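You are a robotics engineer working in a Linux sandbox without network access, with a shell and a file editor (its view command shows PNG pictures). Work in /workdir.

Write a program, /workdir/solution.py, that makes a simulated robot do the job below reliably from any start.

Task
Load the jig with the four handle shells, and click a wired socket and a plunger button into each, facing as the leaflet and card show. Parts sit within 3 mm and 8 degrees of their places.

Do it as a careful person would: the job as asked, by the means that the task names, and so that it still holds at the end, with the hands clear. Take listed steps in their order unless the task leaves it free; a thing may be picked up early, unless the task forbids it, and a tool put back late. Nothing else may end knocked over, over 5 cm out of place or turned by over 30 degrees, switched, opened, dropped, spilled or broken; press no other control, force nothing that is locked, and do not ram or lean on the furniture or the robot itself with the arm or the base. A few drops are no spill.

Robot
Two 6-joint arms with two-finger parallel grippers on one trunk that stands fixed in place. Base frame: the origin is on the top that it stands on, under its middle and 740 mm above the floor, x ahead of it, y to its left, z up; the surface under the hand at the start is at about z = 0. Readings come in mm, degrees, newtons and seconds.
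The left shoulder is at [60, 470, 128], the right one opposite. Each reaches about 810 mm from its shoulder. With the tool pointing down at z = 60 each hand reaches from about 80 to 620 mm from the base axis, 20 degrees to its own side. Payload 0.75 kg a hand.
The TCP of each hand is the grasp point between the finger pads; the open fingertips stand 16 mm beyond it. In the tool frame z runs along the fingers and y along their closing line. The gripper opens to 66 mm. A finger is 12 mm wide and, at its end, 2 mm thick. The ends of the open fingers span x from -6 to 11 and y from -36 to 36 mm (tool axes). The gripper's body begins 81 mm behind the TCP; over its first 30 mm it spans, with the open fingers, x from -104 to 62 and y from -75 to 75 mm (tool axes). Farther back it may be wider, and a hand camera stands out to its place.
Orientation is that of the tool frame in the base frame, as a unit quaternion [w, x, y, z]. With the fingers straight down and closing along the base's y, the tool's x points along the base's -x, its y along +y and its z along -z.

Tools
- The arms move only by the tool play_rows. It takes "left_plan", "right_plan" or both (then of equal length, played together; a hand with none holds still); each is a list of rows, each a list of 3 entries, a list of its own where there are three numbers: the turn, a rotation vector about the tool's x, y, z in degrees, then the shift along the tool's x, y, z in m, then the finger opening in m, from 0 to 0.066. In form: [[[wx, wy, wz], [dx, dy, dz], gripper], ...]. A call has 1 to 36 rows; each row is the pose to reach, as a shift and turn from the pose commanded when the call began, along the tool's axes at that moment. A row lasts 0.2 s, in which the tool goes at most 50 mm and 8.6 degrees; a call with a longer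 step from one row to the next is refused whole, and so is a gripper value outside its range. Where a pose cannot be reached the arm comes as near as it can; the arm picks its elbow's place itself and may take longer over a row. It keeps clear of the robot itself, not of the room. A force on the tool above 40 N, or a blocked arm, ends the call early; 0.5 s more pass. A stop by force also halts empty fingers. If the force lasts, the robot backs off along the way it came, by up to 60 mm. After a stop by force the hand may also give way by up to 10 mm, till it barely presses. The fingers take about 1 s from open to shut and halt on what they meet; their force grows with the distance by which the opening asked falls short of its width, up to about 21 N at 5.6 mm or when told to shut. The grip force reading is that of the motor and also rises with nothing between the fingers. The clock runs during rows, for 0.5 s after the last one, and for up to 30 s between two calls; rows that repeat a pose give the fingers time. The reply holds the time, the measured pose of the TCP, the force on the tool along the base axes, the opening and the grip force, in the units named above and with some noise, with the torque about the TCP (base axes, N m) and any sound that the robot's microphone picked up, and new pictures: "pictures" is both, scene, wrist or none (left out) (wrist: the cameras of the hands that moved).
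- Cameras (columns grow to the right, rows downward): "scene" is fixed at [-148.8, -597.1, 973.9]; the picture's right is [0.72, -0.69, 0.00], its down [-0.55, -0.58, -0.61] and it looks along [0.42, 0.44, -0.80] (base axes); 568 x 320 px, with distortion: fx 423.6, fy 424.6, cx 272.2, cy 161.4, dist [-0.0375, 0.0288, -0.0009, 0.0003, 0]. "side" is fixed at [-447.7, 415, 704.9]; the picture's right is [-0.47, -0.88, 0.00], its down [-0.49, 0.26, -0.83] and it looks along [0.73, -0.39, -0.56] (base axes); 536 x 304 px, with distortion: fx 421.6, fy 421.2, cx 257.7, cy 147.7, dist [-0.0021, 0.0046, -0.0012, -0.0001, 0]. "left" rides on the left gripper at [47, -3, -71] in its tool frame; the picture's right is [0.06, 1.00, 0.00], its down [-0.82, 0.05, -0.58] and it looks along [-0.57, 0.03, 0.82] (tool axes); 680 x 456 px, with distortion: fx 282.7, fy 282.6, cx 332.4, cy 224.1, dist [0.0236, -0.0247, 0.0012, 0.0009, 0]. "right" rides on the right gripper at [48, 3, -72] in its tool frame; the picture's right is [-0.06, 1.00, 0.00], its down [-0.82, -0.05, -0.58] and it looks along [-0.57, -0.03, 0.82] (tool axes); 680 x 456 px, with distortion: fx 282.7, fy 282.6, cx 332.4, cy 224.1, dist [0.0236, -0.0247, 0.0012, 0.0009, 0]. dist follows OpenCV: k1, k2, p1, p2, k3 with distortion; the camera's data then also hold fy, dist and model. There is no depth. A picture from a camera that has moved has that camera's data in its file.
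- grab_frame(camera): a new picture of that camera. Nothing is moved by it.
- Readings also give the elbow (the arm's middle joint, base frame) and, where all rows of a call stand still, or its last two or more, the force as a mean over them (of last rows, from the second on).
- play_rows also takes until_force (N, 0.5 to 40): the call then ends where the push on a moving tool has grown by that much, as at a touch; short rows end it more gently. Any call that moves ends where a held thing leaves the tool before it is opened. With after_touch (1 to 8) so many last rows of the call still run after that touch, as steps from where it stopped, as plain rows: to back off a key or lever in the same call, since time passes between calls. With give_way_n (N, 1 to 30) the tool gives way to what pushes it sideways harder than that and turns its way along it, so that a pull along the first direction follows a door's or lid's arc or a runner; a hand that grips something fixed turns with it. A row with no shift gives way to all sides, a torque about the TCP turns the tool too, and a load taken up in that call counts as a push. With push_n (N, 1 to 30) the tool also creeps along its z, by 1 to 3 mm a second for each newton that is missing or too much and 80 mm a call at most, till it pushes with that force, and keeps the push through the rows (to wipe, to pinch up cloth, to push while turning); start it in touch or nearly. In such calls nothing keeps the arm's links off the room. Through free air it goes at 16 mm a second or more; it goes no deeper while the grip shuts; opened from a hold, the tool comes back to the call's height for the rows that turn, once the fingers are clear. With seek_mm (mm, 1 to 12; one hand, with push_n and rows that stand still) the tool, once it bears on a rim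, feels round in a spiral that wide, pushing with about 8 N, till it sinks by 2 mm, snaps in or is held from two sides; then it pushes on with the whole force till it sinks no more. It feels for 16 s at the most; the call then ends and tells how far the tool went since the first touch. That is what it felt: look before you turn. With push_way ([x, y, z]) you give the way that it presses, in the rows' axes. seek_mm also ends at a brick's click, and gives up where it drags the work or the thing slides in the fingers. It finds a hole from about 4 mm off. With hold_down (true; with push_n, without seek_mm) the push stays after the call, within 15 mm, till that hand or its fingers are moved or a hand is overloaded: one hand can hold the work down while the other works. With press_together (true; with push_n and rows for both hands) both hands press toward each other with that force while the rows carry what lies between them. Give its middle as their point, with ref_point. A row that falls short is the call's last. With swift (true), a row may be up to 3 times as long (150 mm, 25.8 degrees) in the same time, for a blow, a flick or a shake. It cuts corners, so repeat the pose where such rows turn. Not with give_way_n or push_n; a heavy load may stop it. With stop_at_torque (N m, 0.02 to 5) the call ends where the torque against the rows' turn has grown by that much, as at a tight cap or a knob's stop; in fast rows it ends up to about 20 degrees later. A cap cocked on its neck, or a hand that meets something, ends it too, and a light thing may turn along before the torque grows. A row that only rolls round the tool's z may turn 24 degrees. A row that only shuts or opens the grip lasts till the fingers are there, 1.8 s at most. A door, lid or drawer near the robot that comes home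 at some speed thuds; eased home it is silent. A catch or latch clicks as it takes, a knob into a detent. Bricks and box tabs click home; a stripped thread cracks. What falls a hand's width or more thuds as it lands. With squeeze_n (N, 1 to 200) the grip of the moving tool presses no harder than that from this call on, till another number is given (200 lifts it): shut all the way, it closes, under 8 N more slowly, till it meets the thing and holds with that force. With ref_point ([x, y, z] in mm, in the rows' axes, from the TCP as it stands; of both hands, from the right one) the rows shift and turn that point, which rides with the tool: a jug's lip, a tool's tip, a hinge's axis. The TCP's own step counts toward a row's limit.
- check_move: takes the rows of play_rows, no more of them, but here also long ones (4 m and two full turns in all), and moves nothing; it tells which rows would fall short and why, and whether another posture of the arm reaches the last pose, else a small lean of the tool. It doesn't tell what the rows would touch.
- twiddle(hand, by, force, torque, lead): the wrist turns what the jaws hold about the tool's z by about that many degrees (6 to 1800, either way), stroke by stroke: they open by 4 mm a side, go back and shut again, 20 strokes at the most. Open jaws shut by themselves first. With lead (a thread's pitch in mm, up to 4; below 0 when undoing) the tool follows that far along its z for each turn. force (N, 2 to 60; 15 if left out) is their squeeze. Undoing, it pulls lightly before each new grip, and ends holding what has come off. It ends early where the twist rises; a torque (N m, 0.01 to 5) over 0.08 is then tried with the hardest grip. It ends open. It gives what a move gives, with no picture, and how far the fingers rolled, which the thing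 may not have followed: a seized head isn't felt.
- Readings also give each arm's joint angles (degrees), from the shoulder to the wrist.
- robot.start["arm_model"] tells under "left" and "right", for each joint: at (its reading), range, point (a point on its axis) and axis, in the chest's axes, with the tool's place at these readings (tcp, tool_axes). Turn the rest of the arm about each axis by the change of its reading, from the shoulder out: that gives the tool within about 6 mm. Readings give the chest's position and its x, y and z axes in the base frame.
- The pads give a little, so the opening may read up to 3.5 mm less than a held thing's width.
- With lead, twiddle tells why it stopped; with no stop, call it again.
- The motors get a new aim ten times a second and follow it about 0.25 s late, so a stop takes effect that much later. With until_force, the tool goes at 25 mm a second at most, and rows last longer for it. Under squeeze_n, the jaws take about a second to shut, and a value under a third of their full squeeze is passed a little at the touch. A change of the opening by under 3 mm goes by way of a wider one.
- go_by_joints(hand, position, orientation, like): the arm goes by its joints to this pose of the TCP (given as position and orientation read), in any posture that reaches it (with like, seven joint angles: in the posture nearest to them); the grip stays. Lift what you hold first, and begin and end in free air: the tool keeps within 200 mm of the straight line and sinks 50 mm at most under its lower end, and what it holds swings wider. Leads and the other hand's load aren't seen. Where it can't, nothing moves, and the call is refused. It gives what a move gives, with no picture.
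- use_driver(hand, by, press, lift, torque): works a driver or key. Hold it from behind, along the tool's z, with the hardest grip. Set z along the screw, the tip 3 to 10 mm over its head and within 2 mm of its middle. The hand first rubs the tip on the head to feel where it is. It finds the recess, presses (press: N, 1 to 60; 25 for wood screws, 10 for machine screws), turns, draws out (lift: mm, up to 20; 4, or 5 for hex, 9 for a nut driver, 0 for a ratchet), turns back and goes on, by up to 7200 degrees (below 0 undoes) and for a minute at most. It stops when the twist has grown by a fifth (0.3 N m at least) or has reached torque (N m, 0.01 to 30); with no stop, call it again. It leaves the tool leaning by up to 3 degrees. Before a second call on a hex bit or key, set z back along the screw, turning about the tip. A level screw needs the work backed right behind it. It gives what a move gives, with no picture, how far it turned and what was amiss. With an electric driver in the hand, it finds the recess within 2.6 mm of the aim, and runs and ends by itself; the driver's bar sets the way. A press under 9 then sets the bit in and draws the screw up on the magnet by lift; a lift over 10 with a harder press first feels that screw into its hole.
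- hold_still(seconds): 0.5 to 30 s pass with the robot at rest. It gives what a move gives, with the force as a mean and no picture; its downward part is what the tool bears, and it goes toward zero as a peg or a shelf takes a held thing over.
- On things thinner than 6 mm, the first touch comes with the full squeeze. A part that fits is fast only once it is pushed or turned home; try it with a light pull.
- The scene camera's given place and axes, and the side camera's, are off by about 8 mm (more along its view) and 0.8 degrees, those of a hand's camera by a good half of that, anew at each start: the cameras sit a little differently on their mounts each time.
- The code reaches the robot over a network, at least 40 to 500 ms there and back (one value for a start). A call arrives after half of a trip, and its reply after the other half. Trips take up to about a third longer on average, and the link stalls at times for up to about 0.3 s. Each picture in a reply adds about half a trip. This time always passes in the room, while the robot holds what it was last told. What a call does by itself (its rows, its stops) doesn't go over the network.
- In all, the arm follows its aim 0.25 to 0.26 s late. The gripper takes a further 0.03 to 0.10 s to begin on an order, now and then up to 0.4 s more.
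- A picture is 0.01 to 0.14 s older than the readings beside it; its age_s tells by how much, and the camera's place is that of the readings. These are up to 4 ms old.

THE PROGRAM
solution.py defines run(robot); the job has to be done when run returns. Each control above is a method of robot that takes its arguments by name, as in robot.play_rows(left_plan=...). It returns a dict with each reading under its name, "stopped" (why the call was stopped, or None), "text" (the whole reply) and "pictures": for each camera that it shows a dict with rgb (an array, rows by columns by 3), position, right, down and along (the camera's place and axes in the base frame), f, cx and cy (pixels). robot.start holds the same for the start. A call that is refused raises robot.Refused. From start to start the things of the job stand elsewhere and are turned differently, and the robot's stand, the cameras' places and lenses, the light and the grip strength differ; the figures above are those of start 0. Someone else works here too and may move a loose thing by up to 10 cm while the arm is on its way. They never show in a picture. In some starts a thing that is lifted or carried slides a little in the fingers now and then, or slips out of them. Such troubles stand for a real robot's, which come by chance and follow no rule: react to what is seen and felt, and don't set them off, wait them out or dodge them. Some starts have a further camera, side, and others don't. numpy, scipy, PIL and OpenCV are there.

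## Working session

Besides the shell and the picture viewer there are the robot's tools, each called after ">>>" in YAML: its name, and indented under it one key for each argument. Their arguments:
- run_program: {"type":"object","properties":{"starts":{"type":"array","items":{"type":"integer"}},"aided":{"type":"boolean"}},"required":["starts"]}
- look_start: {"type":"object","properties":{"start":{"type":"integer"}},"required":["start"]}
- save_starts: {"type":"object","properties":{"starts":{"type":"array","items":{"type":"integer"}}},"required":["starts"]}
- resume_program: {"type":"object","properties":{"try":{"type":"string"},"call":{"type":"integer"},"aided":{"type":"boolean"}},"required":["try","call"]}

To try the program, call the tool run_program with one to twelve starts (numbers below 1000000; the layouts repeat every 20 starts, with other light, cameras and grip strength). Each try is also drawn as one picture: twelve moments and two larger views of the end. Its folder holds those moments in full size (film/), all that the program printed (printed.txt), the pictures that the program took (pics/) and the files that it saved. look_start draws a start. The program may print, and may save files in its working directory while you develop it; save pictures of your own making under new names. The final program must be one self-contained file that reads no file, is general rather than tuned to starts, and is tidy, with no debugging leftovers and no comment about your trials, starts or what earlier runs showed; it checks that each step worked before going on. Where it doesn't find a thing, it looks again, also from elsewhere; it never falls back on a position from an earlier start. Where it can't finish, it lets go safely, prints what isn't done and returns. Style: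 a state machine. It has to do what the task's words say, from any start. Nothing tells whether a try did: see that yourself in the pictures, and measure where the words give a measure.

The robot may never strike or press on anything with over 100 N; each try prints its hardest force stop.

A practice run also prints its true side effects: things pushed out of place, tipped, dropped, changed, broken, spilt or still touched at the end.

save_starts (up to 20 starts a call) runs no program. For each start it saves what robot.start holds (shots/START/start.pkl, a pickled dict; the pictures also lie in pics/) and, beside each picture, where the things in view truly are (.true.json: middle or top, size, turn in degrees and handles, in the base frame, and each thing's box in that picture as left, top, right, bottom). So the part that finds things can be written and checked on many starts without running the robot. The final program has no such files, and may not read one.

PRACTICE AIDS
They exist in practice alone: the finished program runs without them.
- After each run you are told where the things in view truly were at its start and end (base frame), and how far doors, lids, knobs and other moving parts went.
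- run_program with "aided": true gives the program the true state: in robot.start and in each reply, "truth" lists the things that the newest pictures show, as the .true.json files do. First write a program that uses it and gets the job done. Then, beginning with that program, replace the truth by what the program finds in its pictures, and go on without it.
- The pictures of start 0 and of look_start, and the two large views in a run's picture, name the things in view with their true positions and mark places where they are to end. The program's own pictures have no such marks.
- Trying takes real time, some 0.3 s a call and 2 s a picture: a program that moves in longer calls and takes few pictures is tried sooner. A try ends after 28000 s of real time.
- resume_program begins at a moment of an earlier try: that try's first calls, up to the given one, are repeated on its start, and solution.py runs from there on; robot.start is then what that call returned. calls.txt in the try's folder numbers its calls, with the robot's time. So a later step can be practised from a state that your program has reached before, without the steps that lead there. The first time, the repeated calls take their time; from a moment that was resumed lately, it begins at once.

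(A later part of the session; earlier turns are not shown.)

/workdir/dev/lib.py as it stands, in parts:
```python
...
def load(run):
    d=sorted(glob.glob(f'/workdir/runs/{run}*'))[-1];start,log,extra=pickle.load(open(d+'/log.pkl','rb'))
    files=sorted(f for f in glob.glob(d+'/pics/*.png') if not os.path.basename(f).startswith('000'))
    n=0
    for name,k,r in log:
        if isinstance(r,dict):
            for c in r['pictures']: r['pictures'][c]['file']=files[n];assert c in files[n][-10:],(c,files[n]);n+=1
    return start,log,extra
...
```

```bash
cd /workdir && cat dev/x1.py dev/x2.py dev/v7.py dev/f3.py dev/f5.py dev/f6.py dev/f8.py dev/sh.py; ls runs
```

```text
import pickle
def restore(robot):
    start,values=pickle.load(open('/workdir/dev/st7.pkl','rb'));now=robot.start;robot.start=start
    arms=[Arm(robot,s) for s in ('left','right')];rig=Rig(arms)
    for a,own in zip(arms,values[3:].reshape(2,15)):
        a.errors,a.base=own[:6].copy(),move(*own[12:]);a.mount=a.told_mount@nudge(own[6:12]);a.read(now);a.resynchronise();a.command=a.joints.copy()
    rig.jig=move(*values[:2],10)@turn(Z,values[2]);return arms,rig
def hop(a,goal,z=110):
    here=a.tool
    if here[2,3]<z-5: a.glide(move(z=z-here[2,3])@here)
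    if goal[2,3]<z: a.follow(a.joints_for(move(z=z-goal[2,3])@goal));a.glide(goal,rest=2)
    else: a.follow(a.joints_for(goal),rest=2)
def aim(target,att,dist,up):
    d=apply(turn(Y,up),[-.574,0,.819]);cam=np.array([47.5,0,-71.5])
    return move(*(np.array(target)-att[:3,:3]@(cam+d*dist)))@att
def descend(a,goal,heights,point=TIP):
    for h in heights:
        a.glide(move(z=h)@goal);say('  h',h,apply(a.tool,point)-apply(goal,point))
def grasp(z,pitch,flip,x=0): return move(x,0,z)@pointing(180*flip,pitch)@move(*-TIP)
def run(robot):
    (L,R),rig=restore(robot);a=R;robot.extra=T=[]
    def snap(tag):
        v=a.photograph();T.append((len(robot.log)-1,a.side,tag));return v
    att=turn(Z,-75)@turn(Y,-29.1);P=move(*(np.array([332,-103,2.1])-apply(att,SOCKET.centre)))@att
    views=[]
    for yaw in (20,100):
        hop(a,aim(apply(P,[-8,0,8]),pointing(yaw,0),135,15));views.append(snap('sock'))
    f=max([Fit(SOCKET,move(x,y)@P,views,(6,4,2,1.5),step=2.5,prior=(move(x,y)@P,(4,4,4,5,5,5))) for x in (-4,-2,0,2,4) for y in (-4,-2,0,2,4)],key=Fit.merit);say('socket',f.score,twist_of(inv(P)@f.pose));P=f.pose
    best=None
    for flip in (0,1):
        for pitch in (-15,15):
            G=grasp(6,pitch,flip);N=rig.jig@move(y=36)@move(23.85,-.6,1.8)
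            say(flip,pitch,tilt_of(P@G),a.room(a.joints_for(P@G)),a.room(a.joints_for(N@G)))
            sc=min(a.room(a.joints_for(P@G)),a.room(a.joints_for(N@G)))-100*(tilt_of(P@G)<160)
            if best is None or sc>best[0]: best=sc,G
    G=best[1];a.grip(24);hop(a,move(z=30)@P@G);descend(a,P@G,(18,12,7,3,0));v=snap('pre')
    f=Fit(SOCKET,P,[v],(4,2,1.5),step=2.5,prior=(P,(1,1,1,2,2,2)));say('pre',f.score,twist_of(inv(P)@f.pose))
    held=inv(a.tool)@P;a.grip(0);say('width',a.width,a.reply['right_grasp_force']);a.glide(move(z=60)@a.tool)
    v=snap('held');f=Fit(SOCKET,a.tool@held,[v],(8,5,3,2,1.5),step=2.5,prior=(a.tool@held,(1.5,1,1.5,3,6,3)));say('held',f.score,twist_of(inv(a.tool@held)@f.pose));held=inv(a.tool)@f.pose
    hop(a,move(z=30)@N@inv(held));v=snap('over')
    f=Fit(SOCKET,a.tool@held,[v],(8,5,3,2,1.5),step=2.5,prior=(a.tool@held,(1.5,1,1.5,3,6,3)));say('held',f.score,twist_of(inv(a.tool@held)@f.pose))
    S=rig.jig@move(y=35.4);f=Fit(SHELL,S,[v],(3,2,1.5),select=lambda e:(e.outward[:,2]>.5)&(e.points[:,2]>4),prior=(S,(1,1,.2,.1,.1,.5)));say('shell',f.score,twist_of(inv(S)@f.pose));N=f.pose@move(23.85,0,1.8)
    goal=N@inv(held);say('CHECKPOINT');pickle.dump((goal,held,N,a.command,a.lags,a.heading),open('cp.pkl','wb'))
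    for h in (20,14,10,8,6,4,2,0,-3,-6,-10,-15,-20):
        t=a.glide(move(z=h)@goal,learn=h>6) if h>=0 else a.play(a.inverse(move(z=-4)@a.chain(a.command)[2]));say('in',h,twist_of(inv(N)@a.tool@held),a.reply['right_contact_force'],[l for l in t.split('\n') if 'sound' in l or 'click' in l or 'hear' in l])
    snap('in');a.glide(a.tool,learn=False);a.grip(17);a.glide(move(z=45)@a.tool);a.grip(50);snap('after')
def press(a,N,top=32):
    for k in range(14):
        F=np.array(a.reply.get(a.side+'_mean force',a.reply[a.side+'_contact_force']))
        if F[2]>top: break
        t=a.play(a.inverse(move(*(F[:2]*.3),-min(4,top+2-F[2]))@a.chain(a.command)[2]),rest=2);say('press',apply(inv(N)@a.tool,TIP),a.reply[a.side+'_mean force'],a.width,extra(t))
def run(robot):
    (L,R),rig=restore(robot);a=R;robot.extra=T=[]
    goal,held,N,a.command,a.lags,a.heading=pickle.load(open('/workdir/runs/008_start13/cp.pkl','rb'));a.opening=0
    def snap(tag):
        v=a.photograph();T.append((len(robot.log)-1,a.side,tag));return v
    def tell(tag,t): say(tag,twist_of(inv(N)@a.tool@held),a.width,a.reply['right_contact_force'],a.reply['stopped'],extra(t))
    for h in (20,14,10,7,4,1,-1): tell(h,a.glide(move(0,0,h)@goal,learn=h>5))
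    tell('open',a.grip(14.2));a.glide(move(z=22)@a.tool);snap('after');a.grip(0)
    G=N@grasp(12.2,0,1,-.7);a.glide(move(z=25)@G);descend(a,G,(15,10,6,3,1));press(a,N)
    a.glide(move(z=20)@a.tool);snap('after');a.grip(60)
    P=move(352,-38,0)@turn(Z,121);views=[]
    for yaw in (20,100):
        hop(a,aim(apply(P,[0,0,10]),pointing(yaw,0),135,15));views.append(snap('but'))
    f=max([Fit(BUTTON,move(x,y)@P,views,(6,4,2,1.5),step=2.5,prior=(move(x,y)@P,(4,4,1,1,1,5))) for x in (-4,-2,0,2,4) for y in (-4,-2,0,2,4)],key=Fit.merit);say('button',f.score,twist_of(inv(P)@f.pose));P=f.pose
    N=N@move(19.9-23.85,-13.55,0);best=None
    for flip in (0,1):
        G=move(0,1.5,0)@turn(Z,90)@grasp(12,(15,-15)[flip],flip);r=min(a.room(a.joints_for(P@G)),a.room(a.joints_for(N@G)));say(flip,r,G[:3,3])
        if best is None or r>best[0]: best=r,G
    G=best[1];a.grip(24);hop(a,move(z=30)@P@G);descend(a,P@G,(18,12,7,3,0));v=snap('pre')
    f=Fit(BUTTON,P,[v],(4,2,1.5),step=2.5,prior=(P,(1,1,1,2,2,2)));say('pre',f.score,twist_of(inv(P)@f.pose))
    held=inv(a.tool)@P;a.grip(0);say('width',a.width);a.glide(move(z=60)@a.tool)
    hop(a,move(z=30)@N@inv(held));v=snap('over')
    f=Fit(BUTTON,a.tool@held,[v],(8,5,3,2,1.5),step=2.5,prior=(a.tool@held,(1.5,1,1,3,3,3)));say('held',f.score,twist_of(inv(a.tool@held)@f.pose));held=inv(a.tool)@f.pose
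    S=N@move(-19.9,13.55,-1.8);f=Fit(SHELL,S,[v],(5,3,2,1.5),select=lambda e:(e.outward[:,2]>.5)&(e.points[:,2]>4),prior=(S,(1,1,.2,.1,.1,.5)));say('shell',f.score,twist_of(inv(S)@f.pose));N=f.pose@move(19.9,-13.55,1.8)
    goal=N@inv(held);say('CHECKPOINT');pickle.dump((goal,held,N,a.command,a.lags,a.heading),open('cp.pkl','wb'))
    for h in (20,14,10,7,5,3,1,-1): tell(h,a.glide(move(0,0,h)@goal,learn=h>4))
    press(a,N);tell('pressed','');snap('in');tell('up',a.glide(move(z=1)@a.tool));a.grip(13);a.glide(move(z=25)@a.tool);snap('after');a.glide(move(z=25)@a.tool);a.grip(60);snap('after')
from lib import *
def survey(run):
    f=f'/workdir/dev/cache_{run}.pkl'
    start,log,tags=load(run);rb=Fake(start);arms=[Arm(rb,s) for s in ('left','right')];rig=Rig(arms);V=[]
    for t in tags:
        if len(t)!=3: truth=t[1];continue
        i,side,tag=t;a=arms[side=='right'];r=log[i][2];v=View(withrgb(r['pictures'][side]),a,r[side+'_grip_width']);v.tag=tag;v.call=i;V.append(v)
    S=[v for v in V if v.tag=='survey']
    if os.path.exists(f):
        rig.values=pickle.load(open(f,'rb'))
        for a,own in zip(arms,rig.values[3:].reshape(2,15)): a.errors,a.base=own[:6].copy(),move(*own[12:]);a.mount=a.told_mount@nudge(own[6:12])
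        rig.jig=move(*rig.values[:2],10)@turn(Z,rig.values[2])
    else:
        for a in arms: rig.see_fingers(View(start['pictures'][a.side],a,a.width))
        for v in V:
            if v.tag=='fing': rig.see_fingers(v)
        for k,v in enumerate(S):
            if k%8 in (3,5): rig.see_fingers(v)
        todo=S
        for k in range(3): todo=[v for v in todo if rig.see_jig(v) is None]
        pickle.dump(rig.values,open(f,'wb'))
    for v in V: v.update()
    T=[]
    for t in truth:
        if not any(u['name']==t['name'] and norm(np.subtract(u['centre'],t['centre']))<6 for u in T): T.append(t)
    return arms,rig,S,[v for v in V if isinstance(v.tag,dict)],T
RUNS=['012_start23','012_start25','012_start27','012_start39']
if __name__=='__main__':
    ims=[]
    for run in RUNS:
        t=time.time();arms,rig,S,C,T=survey(run);print(time.time()-t)
        st=[]
        for v in S:
            im,sh=top_view(v,v.image,5,(-200,760,-600,600),1.5);im=im/np.median(v.image[v.free>0][:,1])*130;im[~sh]=np.nan;st.append(im)
        ims.append(np.nan_to_num(np.nanmedian(st,0)).clip(0,255).astype(np.uint8)[::-1,::-1,::-1])
    mont(ims,2,OUT)
from v7 import *
def world(run):
    arms,rig,S,C,T=survey(run);fx=[Thing(B,p) for B,p in zip((LEAFLET,CARD,TRAY,BLOCK),pickle.load(open(f'cache_fix_{run}.pkl','rb')))]
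    tall=fx[:2]+[Thing(ARM_FOOT,move(*a.shoulder[:2])) for a in arms]+[Thing(POST_FOOT,move()),Thing(POST,move())]
    # map truth into the calibrated frame
    A=np.array([[t for t in T if t['name'][:4]==nm][0]['centre'][:2] for nm in ('leaf','deta','narr','long')]);B=np.array([f.centre[:2] for f in fx])
    a,b=A-A.mean(0),B-B.mean(0);th=np.degrees(np.arctan2((a[:,0]*b[:,1]-a[:,1]*b[:,0]).sum(),(a*b).sum()));M=move(*B.mean(0))@turn(Z,th)@move(*-A.mean(0))
    for t in T+[v.tag for v in C]:
        if 'c' not in t: t['c']=apply(M,t['centre']);t['y']=t['yaw']+th
    return arms,rig,S,C,T,fx,tall
if __name__=='__main__':
  ims=[]
  for run in RUNS:
    arms,rig,S,C,T,fx,tall=world(run);t0=time.time()
    for v in S:
        v.tints['r']=cv2.GaussianBlur(v.tint('red'),(0,0),1.2)*2;v.tints['b']=v.tint('speck')
    ch=[np.max([fuse(S,lambda v:v.tint(n),z,1.5,(-140,640,-540,540)) for z in range(3,28,4)],0) for n in 'br'];print(time.time()-t0)
    im=(np.dstack([ch[0],ch[0],ch[1]]).clip(0,1)**.7*255).astype(np.uint8)
    for t in T:
        if t['name'][0] in 'wp':
            r,c=(t['c'][:2]-[-140,-540])/1.5;cv2.circle(im,(int(c),int(r)),17,(0,0,255) if t['name'][0]=='w' else (255,255,0),1)
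    ims.append(im[::-1,::-1])
  mont(ims,2,OUT)
from f3 import *
K={'h':Shell(),'w':Socket(),'p':Button()}
def err(k,f,t):
    c=apply(f.pose,k.body.centre);return '%s dy%4.0f tilt %3.0f/%3d score %.2f n%4d like %.2f'%(c-t['c'],(yaw_of(f.pose)-t['y']+180)%360-180,tilt_of(f.pose),t['tilt'],f.score,f.count,f.likeness)
if __name__=='__main__':
  for run in RUNS:
    arms,rig,S,C,T,fx,tall=world(run);ground=Relief(fx+[Thing(JIG,rig.jig)]);print(run)
    for a,b in zip(C,C[1:]):
        if a.tag is b.tag:
            t=a.tag;k=K[t['name'][0]];t0=time.time();W=[a,b];c=t['c']
            hs=k.hints(W,(c[0]-30,c[0]+30,c[1]-30,c[1]+30),1);f=k.identify(hs[0],W,ground,[(JIG,rig.jig),(BLOCK,fx[3].pose)])
            print('  ',t['name'][:4],err(k,f,t),'%.1fs'%(time.time()-t0),[round(g.merit()) for g in f.fits][:22])
from f5 import *
ims=[]
for run in RUNS:
    arms,rig,S,C,T,fx,tall=world(run);ground=Relief(fx+[Thing(JIG,rig.jig)])
    for a,b in zip(C,C[1:]):
        if a.tag is b.tag and a.tag['name'][0]==sys.argv[1]:
            t=a.tag;k=K[t['name'][0]];W=[a,b];c=t['c']
            hs=k.hints(W,(c[0]-30,c[0]+30,c[1]-30,c[1]+30),1);f=k.identify(hs[0],W,ground,[(JIG,rig.jig),(BLOCK,fx[3].pose)])
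            for v in W:
                r={'h':120,'w':50,'p':33}[sys.argv[1]];ims.append(draw(v,[Edges(k.body,f.pose,v,step=3).pixels,v.pixels(hs[0])],c=v.pixels(c),r=r,k=100/r))
                u=copy.copy(v);u.rgb=np.dstack([(v.tint(k.marks[0][0])*255).astype(np.uint8)]*3);ims.append(draw(u,c=v.pixels(c),r=r,k=100/r,mask=True))
mont(ims,8,OUT)
from f5 import *
for run in RUNS:
    arms,rig,S,C,T,fx,tall=world(run);ground=Relief(tall[:-1]+fx+[Thing(JIG,rig.jig)]);print(run);found=[]
    for key in 'hwp':
        k=K[key];W=[v.without(tall+[f for f in found if f.body is SHELL and key=='p']) for v in S];t0=time.time()
        for h in k.hints(W,count=12):
            if sum(f.body is k.body for f in found)==4: break
            if any(norm(apply(f.pose,f.body.skin(3.0))-h).min()<(14 if f.body is SHELL and key!='w' else 7) for f in found): continue
            f=k.identify(h,S,ground,[(JIG,rig.jig),(BLOCK,fx[3].pose)])
            if f is None: continue
            c=apply(f.pose,k.body.centre);t=min([t for t in T if t['name'][0]==key],key=lambda t:norm(t['c']-c));ok=norm(t['c']-c)<12
            if ok: found.append(Thing(k.body,f.pose));print('  ',key,err(k,f,t))
            else: print('     x',key,c.round(),'%.2f n%d like %.2f'%(f.score,f.count,f.likeness))
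        print('  %.1fs'%(time.time()-t0))
from lib import *
d=sorted(glob.glob(f'/workdir/runs/{sys.argv[1]}*'))[-1];fs=[f for f in sorted(glob.glob(d+'/pics/*.png')) if not os.path.basename(f).startswith('000')]
a,b=int(sys.argv[2]),int(sys.argv[3]);fs=fs[a:b or None];crop=len(sys.argv)>4
ims=[cv2.imread(f) for f in fs]
if crop: ims=[cv2.resize(i[80:300,220:460],None,fx=2,fy=2,interpolation=cv2.INTER_CUBIC) for i in ims]
mont(ims,4 if crop else 3,OUT,[os.path.basename(f) for f in fs],1 if crop else .9)
002_start1
003_start0
004_start0
005_start13
005_start3
006_start13
007_start13
008_start13
009_start13
010_start13
011_start23
011_start39
012_start23
012_start25
012_start27
012_start39
```

View /workdir/start0/pics/000_scene.png

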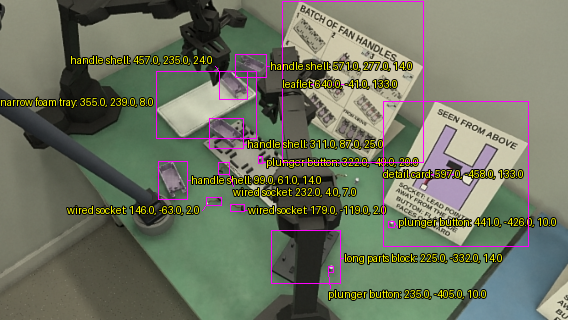

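```bash
cd /workdir && cat dev/tr.py; python dev/tr.py | cut -c1-400 | head -70
```

```text
import json,glob
def truth(i):
    d={}
    for f in glob.glob(f'/workdir/shots/{i}/pics/*.true.json'):
        for t in json.load(open(f))['things']:
            d[(t['name'],tuple(t['centre']))]=t
    return sorted(d.values(),key=lambda t:t['name'])
if __name__=='__main__':
  for i in range(20):
    T=truth(i)
    print('--',i)
    for n in sorted(set(t['name'] for t in T)):
        print('  ',n[:8],' | '.join('%d %d %d y%d t%d'%(*t['centre'],t['yaw'],t['tilt']) for t in T if t['name']==n), )
  print(set((t['name'],tuple(t['size'])) for i in range(20) for t in truth(i)))
-- 0
   detail c 597 -458 133 y-78 t0
   handle s 99 61 14 y-104 t0 | 571 277 14 y103 t0 | 311 87 25 y-86 t3 | 457 235 24 y-97 t0
   leaflet 640 -41 133 y-86 t0
   long par 225 -332 14 y-73 t0
   narrow f 355 239 8 y-93 t0
   plunger  235 -405 10 y-175 t0 | 476 -279 10 y30 t0 | 441 -426 10 y8 t0 | 322 -49 20 y132 t0
   wired so 457 -234 2 y178 t29 | 232 4 7 y-146 t12 | 179 -119 2 y-41 t29 | 146 -63 2 y0 t29
-- 1
   detail c 666 -297 133 y-90 t0
   handle s 129 26 14 y150 t0 | 175 291 24 y-86 t0 | 280 287 24 y-94 t0 | 475 22 14 y119 t0
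   leaflet 644 83 133 y-88 t0
   long par 233 -267 14 y-113 t0
   narrow f 246 293 8 y-96 t0
   plunger  329 -121 20 y-94 t0 | 411 -363 10 y-1 t0 | 336 -92 20 y62 t0 | 386 -334 10 y97 t0
   wired so 442 -190 2 y65 t29 | 229 -55 2 y-96 t29 | 148 -190 2 y-24 t29 | 454 -249 2 y95 t29
-- 2
   detail c 602 -258 133 y-94 t0
   handle s 99 261 14 y-147 t0 | 239 335 24 y-159 t0 | 363 384 24 y-3 t0 | 367 189 19 y61 t8
   leaflet 597 110 133 y-92 t0
   long par 282 -204 14 y-93 t0
   narrow f 299 348 8 y-92 t0
   plunger  399 3 10 y112 t0 | 109 -91 10 y167 t0 | 176 15 4 y91 t91 | 268 -311 10 y159 t0
   wired so 428 -235 2 y61 t29 | 133 -252 2 y-81 t29 | 346 -82 7 y2 t12 | 238 -294 2 y-172 t29
-- 3
   detail c 616 -341 133 y-80 t0
   handle s 579 374 14 y-79 t0 | 275 386 24 y1 t0 | 180 146 14 y-33 t0 | 400 210 21 y-27 t10
   leaflet 650 50 133 y-92 t0
   long par 379 -224 14 y-100 t0
   narrow f 343 378 8 y-81 t0
   plunger  233 -189 10 y175 t0 | 213 -160 10 y-81 t0 | 468 2 10 y-128 t0 | 421 96 10 y-86 t0
   wired so 247 -260 8 y-78 t157 | 489 -70 2 y154 t29 | 203 -121 2 y118 t29 | 492 -273 17 y-138 t90
-- 4
   detail c 578 -410 133 y-99 t0
   handle s 74 86 14 y176 t0 | 147 259 24 y-118 t0 | 258 239 24 y-93 t0 | 326 238 24 y-99 t0
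   leaflet 590 -48 133 y-91 t0
   long par 337 -323 14 y-87 t0
   narrow f 224 244 8 y-95 t0
   plunger  264 -153 20 y-132 t0 | 438 -39 10 y-18 t0 | 239 -13 20 y7 t0 | 286 -65 20 y-42 t0
   wired so 412 -260 17 y50 t90 | 125 -35 2 y27 t29 | 168 -268 2 y-70 t29 | 329 -138 20 y169 t11
-- 5
   handle s 231 257 24 y-170 t0 | 158 34 19 y63 t15 | 336 285 24 y96 t0 | 394 73 14 y171 t0
   leaflet 581 -48 133 y-93 t0
   long par 340 -340 14 y-124 t0
   narrow f 234 262 8 y-83 t0
   plunger  188 -395 10 y-46 t0 | 166 -48 10 y134 t0 | 366 -7 10 y-136 t0 | 165 -148 10 y24 t0
   wired so 405 -115 2 y-122 t29 | 122 -216 2 y-2 t29 | 275 -158 12 y-179 t29 | 249 -317 9 y-72 t50
-- 6
   detail c 559 -418 133 y-89 t0
   handle s 65 103 14 y-178 t0 | 485 258 14 y125 t0 | 292 134 19 y2 t14 | 359 235 24 y-92 t0
   leaflet 511 -45 133 y-90 t0
   long par 232 -304 14 y-93 t0
   narrow f 257 230 8 y-88 t0
   plunger  251 -226 10 y60 t0 | 348 -78 10 y-94 t0 | 396 -289 10 y-102 t0 | 239 -400 10 y-40 t0
   wired so 326 -229 2 y148 t29 | 322 -94 3 y-143 t65 | 46 -334 2 y36 t29 | 364 -193 2 y-27 t29
-- 7
   handle s 430 269 14 y-106 t0 | 109 31 14 y-90 t0 | 265 273 24 y-154 t0 | 396 121 14 y167 t0
   leaflet 582 -44 133 y-86 t0
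   long par 282 -304 14 y-93 t0
   narrow f 216 249 8 y-86 t0
   plunger  424 -196 10 y62 t0 | 221 -79 20 y61 t0 | 347 -168 4 y-90 t91
   wired so 368 -114 2 y167 t29 | 282 -94 17 y-117 t12 | 361 -206 2 y169 t29 | 382 1 3 y-99 t65
-- 8
   detail c 541 -423 133 y-78 t0
   handle s 212 216 24 y-82 t0 | 394 105 14 y-160 t0 | 59 183 14 y-1 t0 | 425 335 14 y-179 t0
   leaflet 596 -31 133 y-85 t0
   long par 282 -304 14 y-93 t0
   narrow f 313 226 8 y-86 t0
   plunger  244 -25 20 y178 t0 | 312 -65 20 y149 t0
   wired so 221 -386 2 y-51 t29 | 400 -216 2 y157 t29 | 329 -130 7 y-25 t12 | 246 -188 12 y-89 t29
```

```bash
cd /workdir && python dev/tr.py | grep -v -e 'detail c' -e leaflet | cut -c1-200 | awk '/^-- 9/{p=1} p' | sed 's/   */ /g' | head -70; python - <<'E'
import pickle
s,log,t=pickle.load(open('/workdir/runs/010_start13/log.pkl','rb'))
for n,k,r in log:
    if isinstance(r,dict) and 'snap' in r['text']: print(r['text']);print({a:b for a,b in r.items() if a not in('text','pictures')});break
E
```

```text
-- 9
 handle s 133 -38 14 y-1 t0 | 320 305 24 y-94 t0 | 458 116 14 y-104 t0 | 396 313 24 y72 t0
 long par 332 -254 14 y-93 t0
 narrow f 354 301 8 y-91 t0
 plunger 342 -370 10 y-37 t0 | 403 -110 4 y-78 t91 | 488 7 10 y35 t0 | 166 -199 10 y174 t0
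 wired so 161 -109 2 y-43 t29 | 223 -85 2 y73 t29 | 394 -370 2 y-98 t29
-- 10
 handle s 158 -39 19 y-122 t8 | 174 104 21 y-154 t9 | 392 108 14 y-150 t0 | 383 275 24 y-84 t0
 long par 236 -260 14 y-93 t0
 narrow f 283 256 8 y-80 t0
 plunger 112 -147 10 y141 t0 | 365 -156 10 y149 t0 | 232 -266 22 y75 t0
 wired so 412 -257 2 y-58 t29 | 171 -225 14 y150 t29 | 414 -42 2 y12 t29 | 306 -394 2 y-85 t29
-- 11
 handle s 328 164 24 y-156 t0 | 213 95 19 y107 t10 | 276 335 24 y152 t0 | 504 374 14 y43 t0
 long par 356 -299 14 y-89 t0
 narrow f 274 323 8 y-101 t0
 plunger 364 18 20 y-113 t0 | 300 -183 10 y93 t0 | 205 -159 10 y117 t0 | 361 -12 20 y108 t0
 wired so 286 49 16 y-55 t14 | 447 -268 8 y-19 t8 | 236 -333 2 y-142 t29 | 161 -206 2 y88 t29
-- 12
 handle s 197 98 18 y-153 t7 | 553 289 14 y-105 t0 | 431 -27 18 y-29 t7 | 382 265 24 y-101 t0
 long par 332 -304 14 y-93 t0
 narrow f 335 274 8 y-85 t0
 plunger 468 -398 10 y108 t0 | 201 -405 10 y129 t0 | 256 -55 20 y-11 t0 | 324 -414 10 y-142 t0
 wired so 198 -276 2 y4 t29 | 172 -216 2 y-55 t29 | 427 -212 2 y-117 t29 | 429 -135 2 y158 t29
-- 13
 handle s 28 189 14 y105 t0 | 223 282 24 y-91 t0 | 291 278 24 y-86 t0 | 350 89 14 y70 t0
 long par 238 -243 14 y-101 t0
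 narrow f 257 280 8 y-88 t0
 plunger 368 -261 10 y-134 t0 | 354 -221 10 y97 t0 | 314 -330 4 y-44 t92 | 352 -38 10 y121 t0
 wired so 127 -110 2 y-100 t29 | 332 -103 2 y-75 t29 | 191 -353 2 y58 t29 | 123 -262 2 y-159 t29
-- 14
 handle s 154 99 19 y-147 t7 | 309 253 24 y-140 t0 | 398 129 14 y46 t0 | 404 262 24 y-87 t0
 long par 194 -268 14 y-87 t0
 narrow f 303 250 8 y-83 t0
 plunger 288 -290 10 y111 t0 | 403 -135 10 y35 t0 | 415 -195 10 y-100 t0 | 173 -371 10 y-58 t0
 wired so 115 -148 2 y16 t29 | 273 -165 12 y41 t29 | 421 -243 2 y116 t29 | 245 -396 2 y100 t29
-- 15
 handle s 136 297 24 y-81 t0 | 418 167 19 y-178 t18 | 271 309 24 y-83 t0 | 339 319 24 y-89 t0
 long par 332 -254 14 y-93 t0
 narrow f 237 309 8 y-85 t0
 plunger 239 -322 10 y91 t0 | 404 8 10 y-75 t0 | 341 -375 10 y45 t0 | 223 -45 10 y-161 t0
 wired so 346 61 15 y13 t19 | 197 24 2 y172 t29 | 286 60 12 y70 t29 | 347 -328 2 y-100 t29
-- 16
 handle s 175 5 14 y98 t0 | 200 161 18 y-46 t15 | 345 307 24 y-101 t0 | 447 133 14 y-58 t0
 long par 384 -226 14 y-79 t0
 narrow f 312 318 8 y-103 t0
 plunger 407 -5 10 y-23 t0 | 203 -252 10 y27 t0 | 490 -254 10 y-167 t0 | 341 -342 10 y32 t0
 wired so 460 -60 2 y-177 t29 | 211 -104 2 y-36 t29 | 311 -32 12 y16 t29 | 362 -191 8 y106 t8
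-- 17
 handle s 201 68 19 y169 t7 | 111 250 14 y-102 t0 | 436 159 14 y-84 t0 | 392 439 14 y9 t0
 long par 332 -204 14 y-93 t0
 narrow f 288 320 8 y-81 t0
 plunger 342 -54 20 y144 t0 | 437 -120 10 y6 t0 | 327 -3 20 y-81 t0 | 420 -309 10 y99 t0
 wired so 201 -121 2 y-78 t29 | 213 -78 8 y68 t157 | 285 42 14 y-86 t24 | 475 25 2 y-153 t29
-- 18
 handle s 397 152 22 y140 t9 | 103 262 14 y-116 t0 | 389 282 24 y-88 t0 | 576 315 14 y-58 t0
 long par 332 -254 14 y-93 t0
 narrow f 355 285 8 y-90 t0
 plunger 441 -130 10 y-3 t0 | 469 -345 10 y-92 t0 | 286 -93 15 y-107 t91
 wired so 227 -161 6 y159 t90 | 455 23 2 y-177 t29 | 294 43 12 y111 t29
-- 19
 handle s 266 81 19 y-48 t8 | 216 233 24 y-114 t0 | -104 75 14 y-113 t0 | 410 245 14 y67 t0
 long par 182 -304 14 y-93 t0
 narrow f 207 230 8 y-88 t0
 plunger 254 -83 4 y-73 t91 | 187 -87 20 y-139 t0 | 312 -15 10 y16 t0 | 79 -94 10 y179 t0
 wired so 308 -218 2 y42 t29 | 280 -106 2 y14 t29 | 214 -458 2 y113 t29 | 335 -341 2 y130 t29
time: 554.3
left_position: [301.2, 424.7, 270.1]
left_orientation: [0.005, -0.022, 1.0, 0.005]
left_contact_force: [-1.4, 0.4, 0.4]
left_mean force: [-0.39, 0.06, -0.16]
left_torque: [0.01, -0.02, -0.01]
left_grip_width: 65.6
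left_grasp_force: 0.1
left_joint angles: [11.1, -21.3, 0.0, 103.5, -0.6, 97.4, 13.5]
left_elbow: [8.0, 480.1, 429.1]
right_position: [235.2, 42.0, 38.0]
right_orientation: [0.001, 1.0, -0.011, 0.021]
right_contact_force: [5.9, 15.2, 8.7]
right_mean force: [5.33, 14.99, 8.96]
right_torque: [-0.39, 0.17, 0.02]
right_grip_width: 0.0
right_grasp_force: 18.4
right_joint angles: [72.0, 42.8, 0.0, 60.8, -2.4, 75.8, -106.3]
right_elbow: [137.1, -234.8, 308.0]
right joints allow a turn about the tool's z of: [280.0, -70.0]
chest position: [0.0, -0.1, 128.1]
chest axes: [[1.0, 0.0, 0.0001], [0.0, 1.0, 0.0], [-0.0001, 0.0, 1.0]]
heard: snap
{'stopped': None, 'time': 554.3, 'left_position': [301.2, 424.7, 270.1], 'left_orientation': [0.005, -0.022, 1.0, 0.005], 'left_contact_force': [-1.4, 0.4, 0.4], 'left_mean force': [-0.39, 0.06, -0.16], 'left_torque': [0.01, -0.02, -0.01], 'left_grip_width': 65.6, 'left_grasp_force': 0.1, 'left_joint angles': [11.1, -21.3, 0.0, 103.5, -0.6, 97.4, 13.5], 'left_elbow': [8.0, 480.1, 429.1], 'right_position': [235.2, 42.0, 38.0], 'right_orientation': [0.001, 1.0, -0.011, 0.021], 'right_contact_force': [5.9, 15.2, 8.7], 'right_mean force': [5.33, 14.99, 8.96], 'right_torque': [-0.39, 0.17, 0.02], 'right_grip_width': 0.0, 'right_grasp_force': 18.4, 'right_joint angles': [72.0, 42.8, 0.0, 60.8, -2.4, 75.8, -106.3], 'right_elbow': [137.1, -234.8, 308.0], "right joints allow a turn about the tool's z of": [280.0, -70.0], 'chest position': [0.0, -0.1, 128.1], 'chest axes': [[1.0, 0.0, 0.0001], [0.0, 1.0, 0.0], [-0.0001, 0.0, 1.0]], 'heard': 'snap'}
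```

```bash
cd /workdir && cat runs/010_start13/dev.txt | cut -c1-220 | head -70; cat runs/012_start25/dev.txt | cut -c1-420; ls runs/012_start25 runs/012_start25/pics | head -30
```

```text
[1] 20 [ 0.11  0.42 21.65 -0.18 -0.04 -0.02] 10.9 [-3.4, -6.4, 2.3] None []
[2] 14 [ 0.97  1.41 17.13  0.04 -0.17 -0.07] 10.9 [2.2, 6.8, 5.4] None []
[3] 10 [ 1.03  1.01 10.26  0.41  0.05 -0.05] 10.9 [3.5, 8.5, 4.9] None []
[4] 7 [ 0.11  0.48  8.35  0.06  0.06 -0.02] 10.9 [0.3, -1.2, 3.3] None []
[5] 4 [0.32 0.61 5.95 0.12 0.05 0.43] 10.9 [2.3, 6.8, 5.7] None []
[6] 1 [ 0.7  -0.06  2.32 -0.06 -0.17 -0.04] 10.9 [3.5, 5.6, 5.5] None []
[7] -1 [ 0.82  0.54  1.12  0.18 -0.18  0.04] 10.9 [4.0, 6.3, 9.6] None []
[8] open [ 0.83  1.08  1.92  0.3  -0.19  0.03] 13.9 [-3.5, -8.5, -1.7] None []
[13]   h 15 [ 0.94 -0.51 16.35]
[14]   h 10 [-0.25 -0.24 11.37]
[15]   h 6 [-0.04  0.2   6.46]
[16]   h 3 [0.07 0.   3.66]
[17]   h 1 [-0.76 -0.27  0.36]
[18] press [-1.28 -0.99  9.95] [5.33, 14.99, 8.96] 0.0 ['heard: snap']
[19] press [-1.16  0.08 10.05] [-6.42, -20.6, 5.58] 0.0 []
[20] press [-1.21 -0.23  9.93] [5.3, 16.24, 15.32] 0.0 []
[21] press [-1.05  0.15  9.94] [-8.34, -24.53, 11.85] 0.0 []
[22] press [-1.12 -0.18 10.24] [4.0, 13.94, 19.62] 0.0 []
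[23] press [-1.11  0.02 10.24] [-6.25, -19.83, 16.9] 0.0 []
[24] press [-1.06 -0.13 10.13] [4.45, 12.32, 24.68] 0.0 []
[25] press [-0.96 -0.03 10.23] [-4.79, -15.29, 22.59] 0.0 []
[26] press [-0.94  0.04 10.13] [3.17, 9.9, 33.26] 0.0 []
[38] button 0.7437628130435888 [1.41 2.15 0.35 0.33 0.01 0.08]
[38] 0 7.3811317806620345 [ 0.    9.04 26.23]
[38] 1 7.44627813250861 [ 0.    2.09 28.1 ]
[43]   h 18 [ 0.55  0.42 19.97]
[44]   h 12 [ 0.3  -0.04 12.78]
[45]   h 7 [0.8  0.2  6.88]
[46]   h 3 [ 0.32 -0.27  1.98]
[47]   h 0 [ 0.14 -0.09  0.69]
[48] pre 0.6576897781215674 [ 0.05 -0.29 -0.31 -0.36  0.03  0.16]
[49] width 8.2
[55] held 0.5831747664364342 [-0.52 -1.31 -0.06 -0.03 -0.26 -0.2 ]
[55] shell 0.37269586522438275 [ 0.15 -0.35 -0.23  0.01 -0.02  0.04]
[55] CHECKPOINT
[56] 20 [-1.44  0.89 20.92 -0.07 -0.13  0.3 ] 8.2 [9.8, 32.3, 3.0] None []
[57] 14 [ 1.92  0.25 14.75  0.2   0.22 -0.12] 8.2 [8.7, 30.0, 1.8] None []
[58] 10 [ 1.66 -0.12  9.59 -0.08 -0.33 -0.  ] 8.2 [9.8, 30.1, 2.1] None []
[59] 7 [-0.39  0.71  8.39 -0.01 -0.43 -0.17] 8.2 [1.5, 4.7, -2.4] None []
[60] 5 [-1.35  1.31  6.04  0.34  0.05 -0.17] 8.2 [8.2, 28.5, 1.8] None []
[61] 3 [-0.46 -0.97  0.85 -0.22  0.05  0.29] 8.2 [2.4, 10.2, 7.4] None []
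[62] 1 [-0.24  0.79  0.03  0.1   0.02  0.13] 8.2 [-1.9, -6.8, 4.0] None ['heard: snap']
[63] -1 [-0.42  0.11  0.01  0.34 -0.07  0.12] 8.2 [9.6, 32.2, 2.2] None []
[64] press [ 2.76 11.41 25.83] [-11.69, -34.76, 0.67] 8.2 []
[65] press [ 0.83  5.1  11.24] [8.22, 28.8, 6.51] 8.2 []
[62] [267.05 -47.81  -0.72  -0.89   0.1    0.     0.92  -2.31  -0.99  -1.4    4.14  -0.96  -0.79  -0.01  -0.35  -2.19  -0.12  -0.31  -0.1    0.35  -0.1   -1.37   2.14   2.25
   0.12  -3.97  -1.96  -0.    -0.5    0.39   2.18   0.12  -0.24] [6, 7]
[64] handle shell [158.  34.  19.] the right arm was stopped: None time: 98.9
left_position: [329.0, 440.6, 250.0]
left_orientation: [0.003, -0.004, 1.0, -0.008]
left_contact_force: [2.8, 0.0, 0.1]
left_torque: [0.02, 0.0, 0.06]
left_grip_width: 65.7
left_grasp_force: 0.1
left_joint angles: [5.6, -16.8, 0.0, 103.5, 0.9, 93.0, 6.1]
left_elbow: [30.1, 472.6, 432.1]
r
runs/012_start25:
calls.txt
dev.txt
film
film.png
log.pkl
pics
printed.txt
solution.py

runs/012_start25/pics:
000_left.json
000_left.png
000_right.json
000_right.png
000_scene.json
000_scene.png
000_side.json
000_side.png
007_left.json
007_left.png
010_left.json
010_left.png
013_left.json
013_left.png
017_left.json
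017_left.png
020_left.json
020_left.png
024_left.json
```

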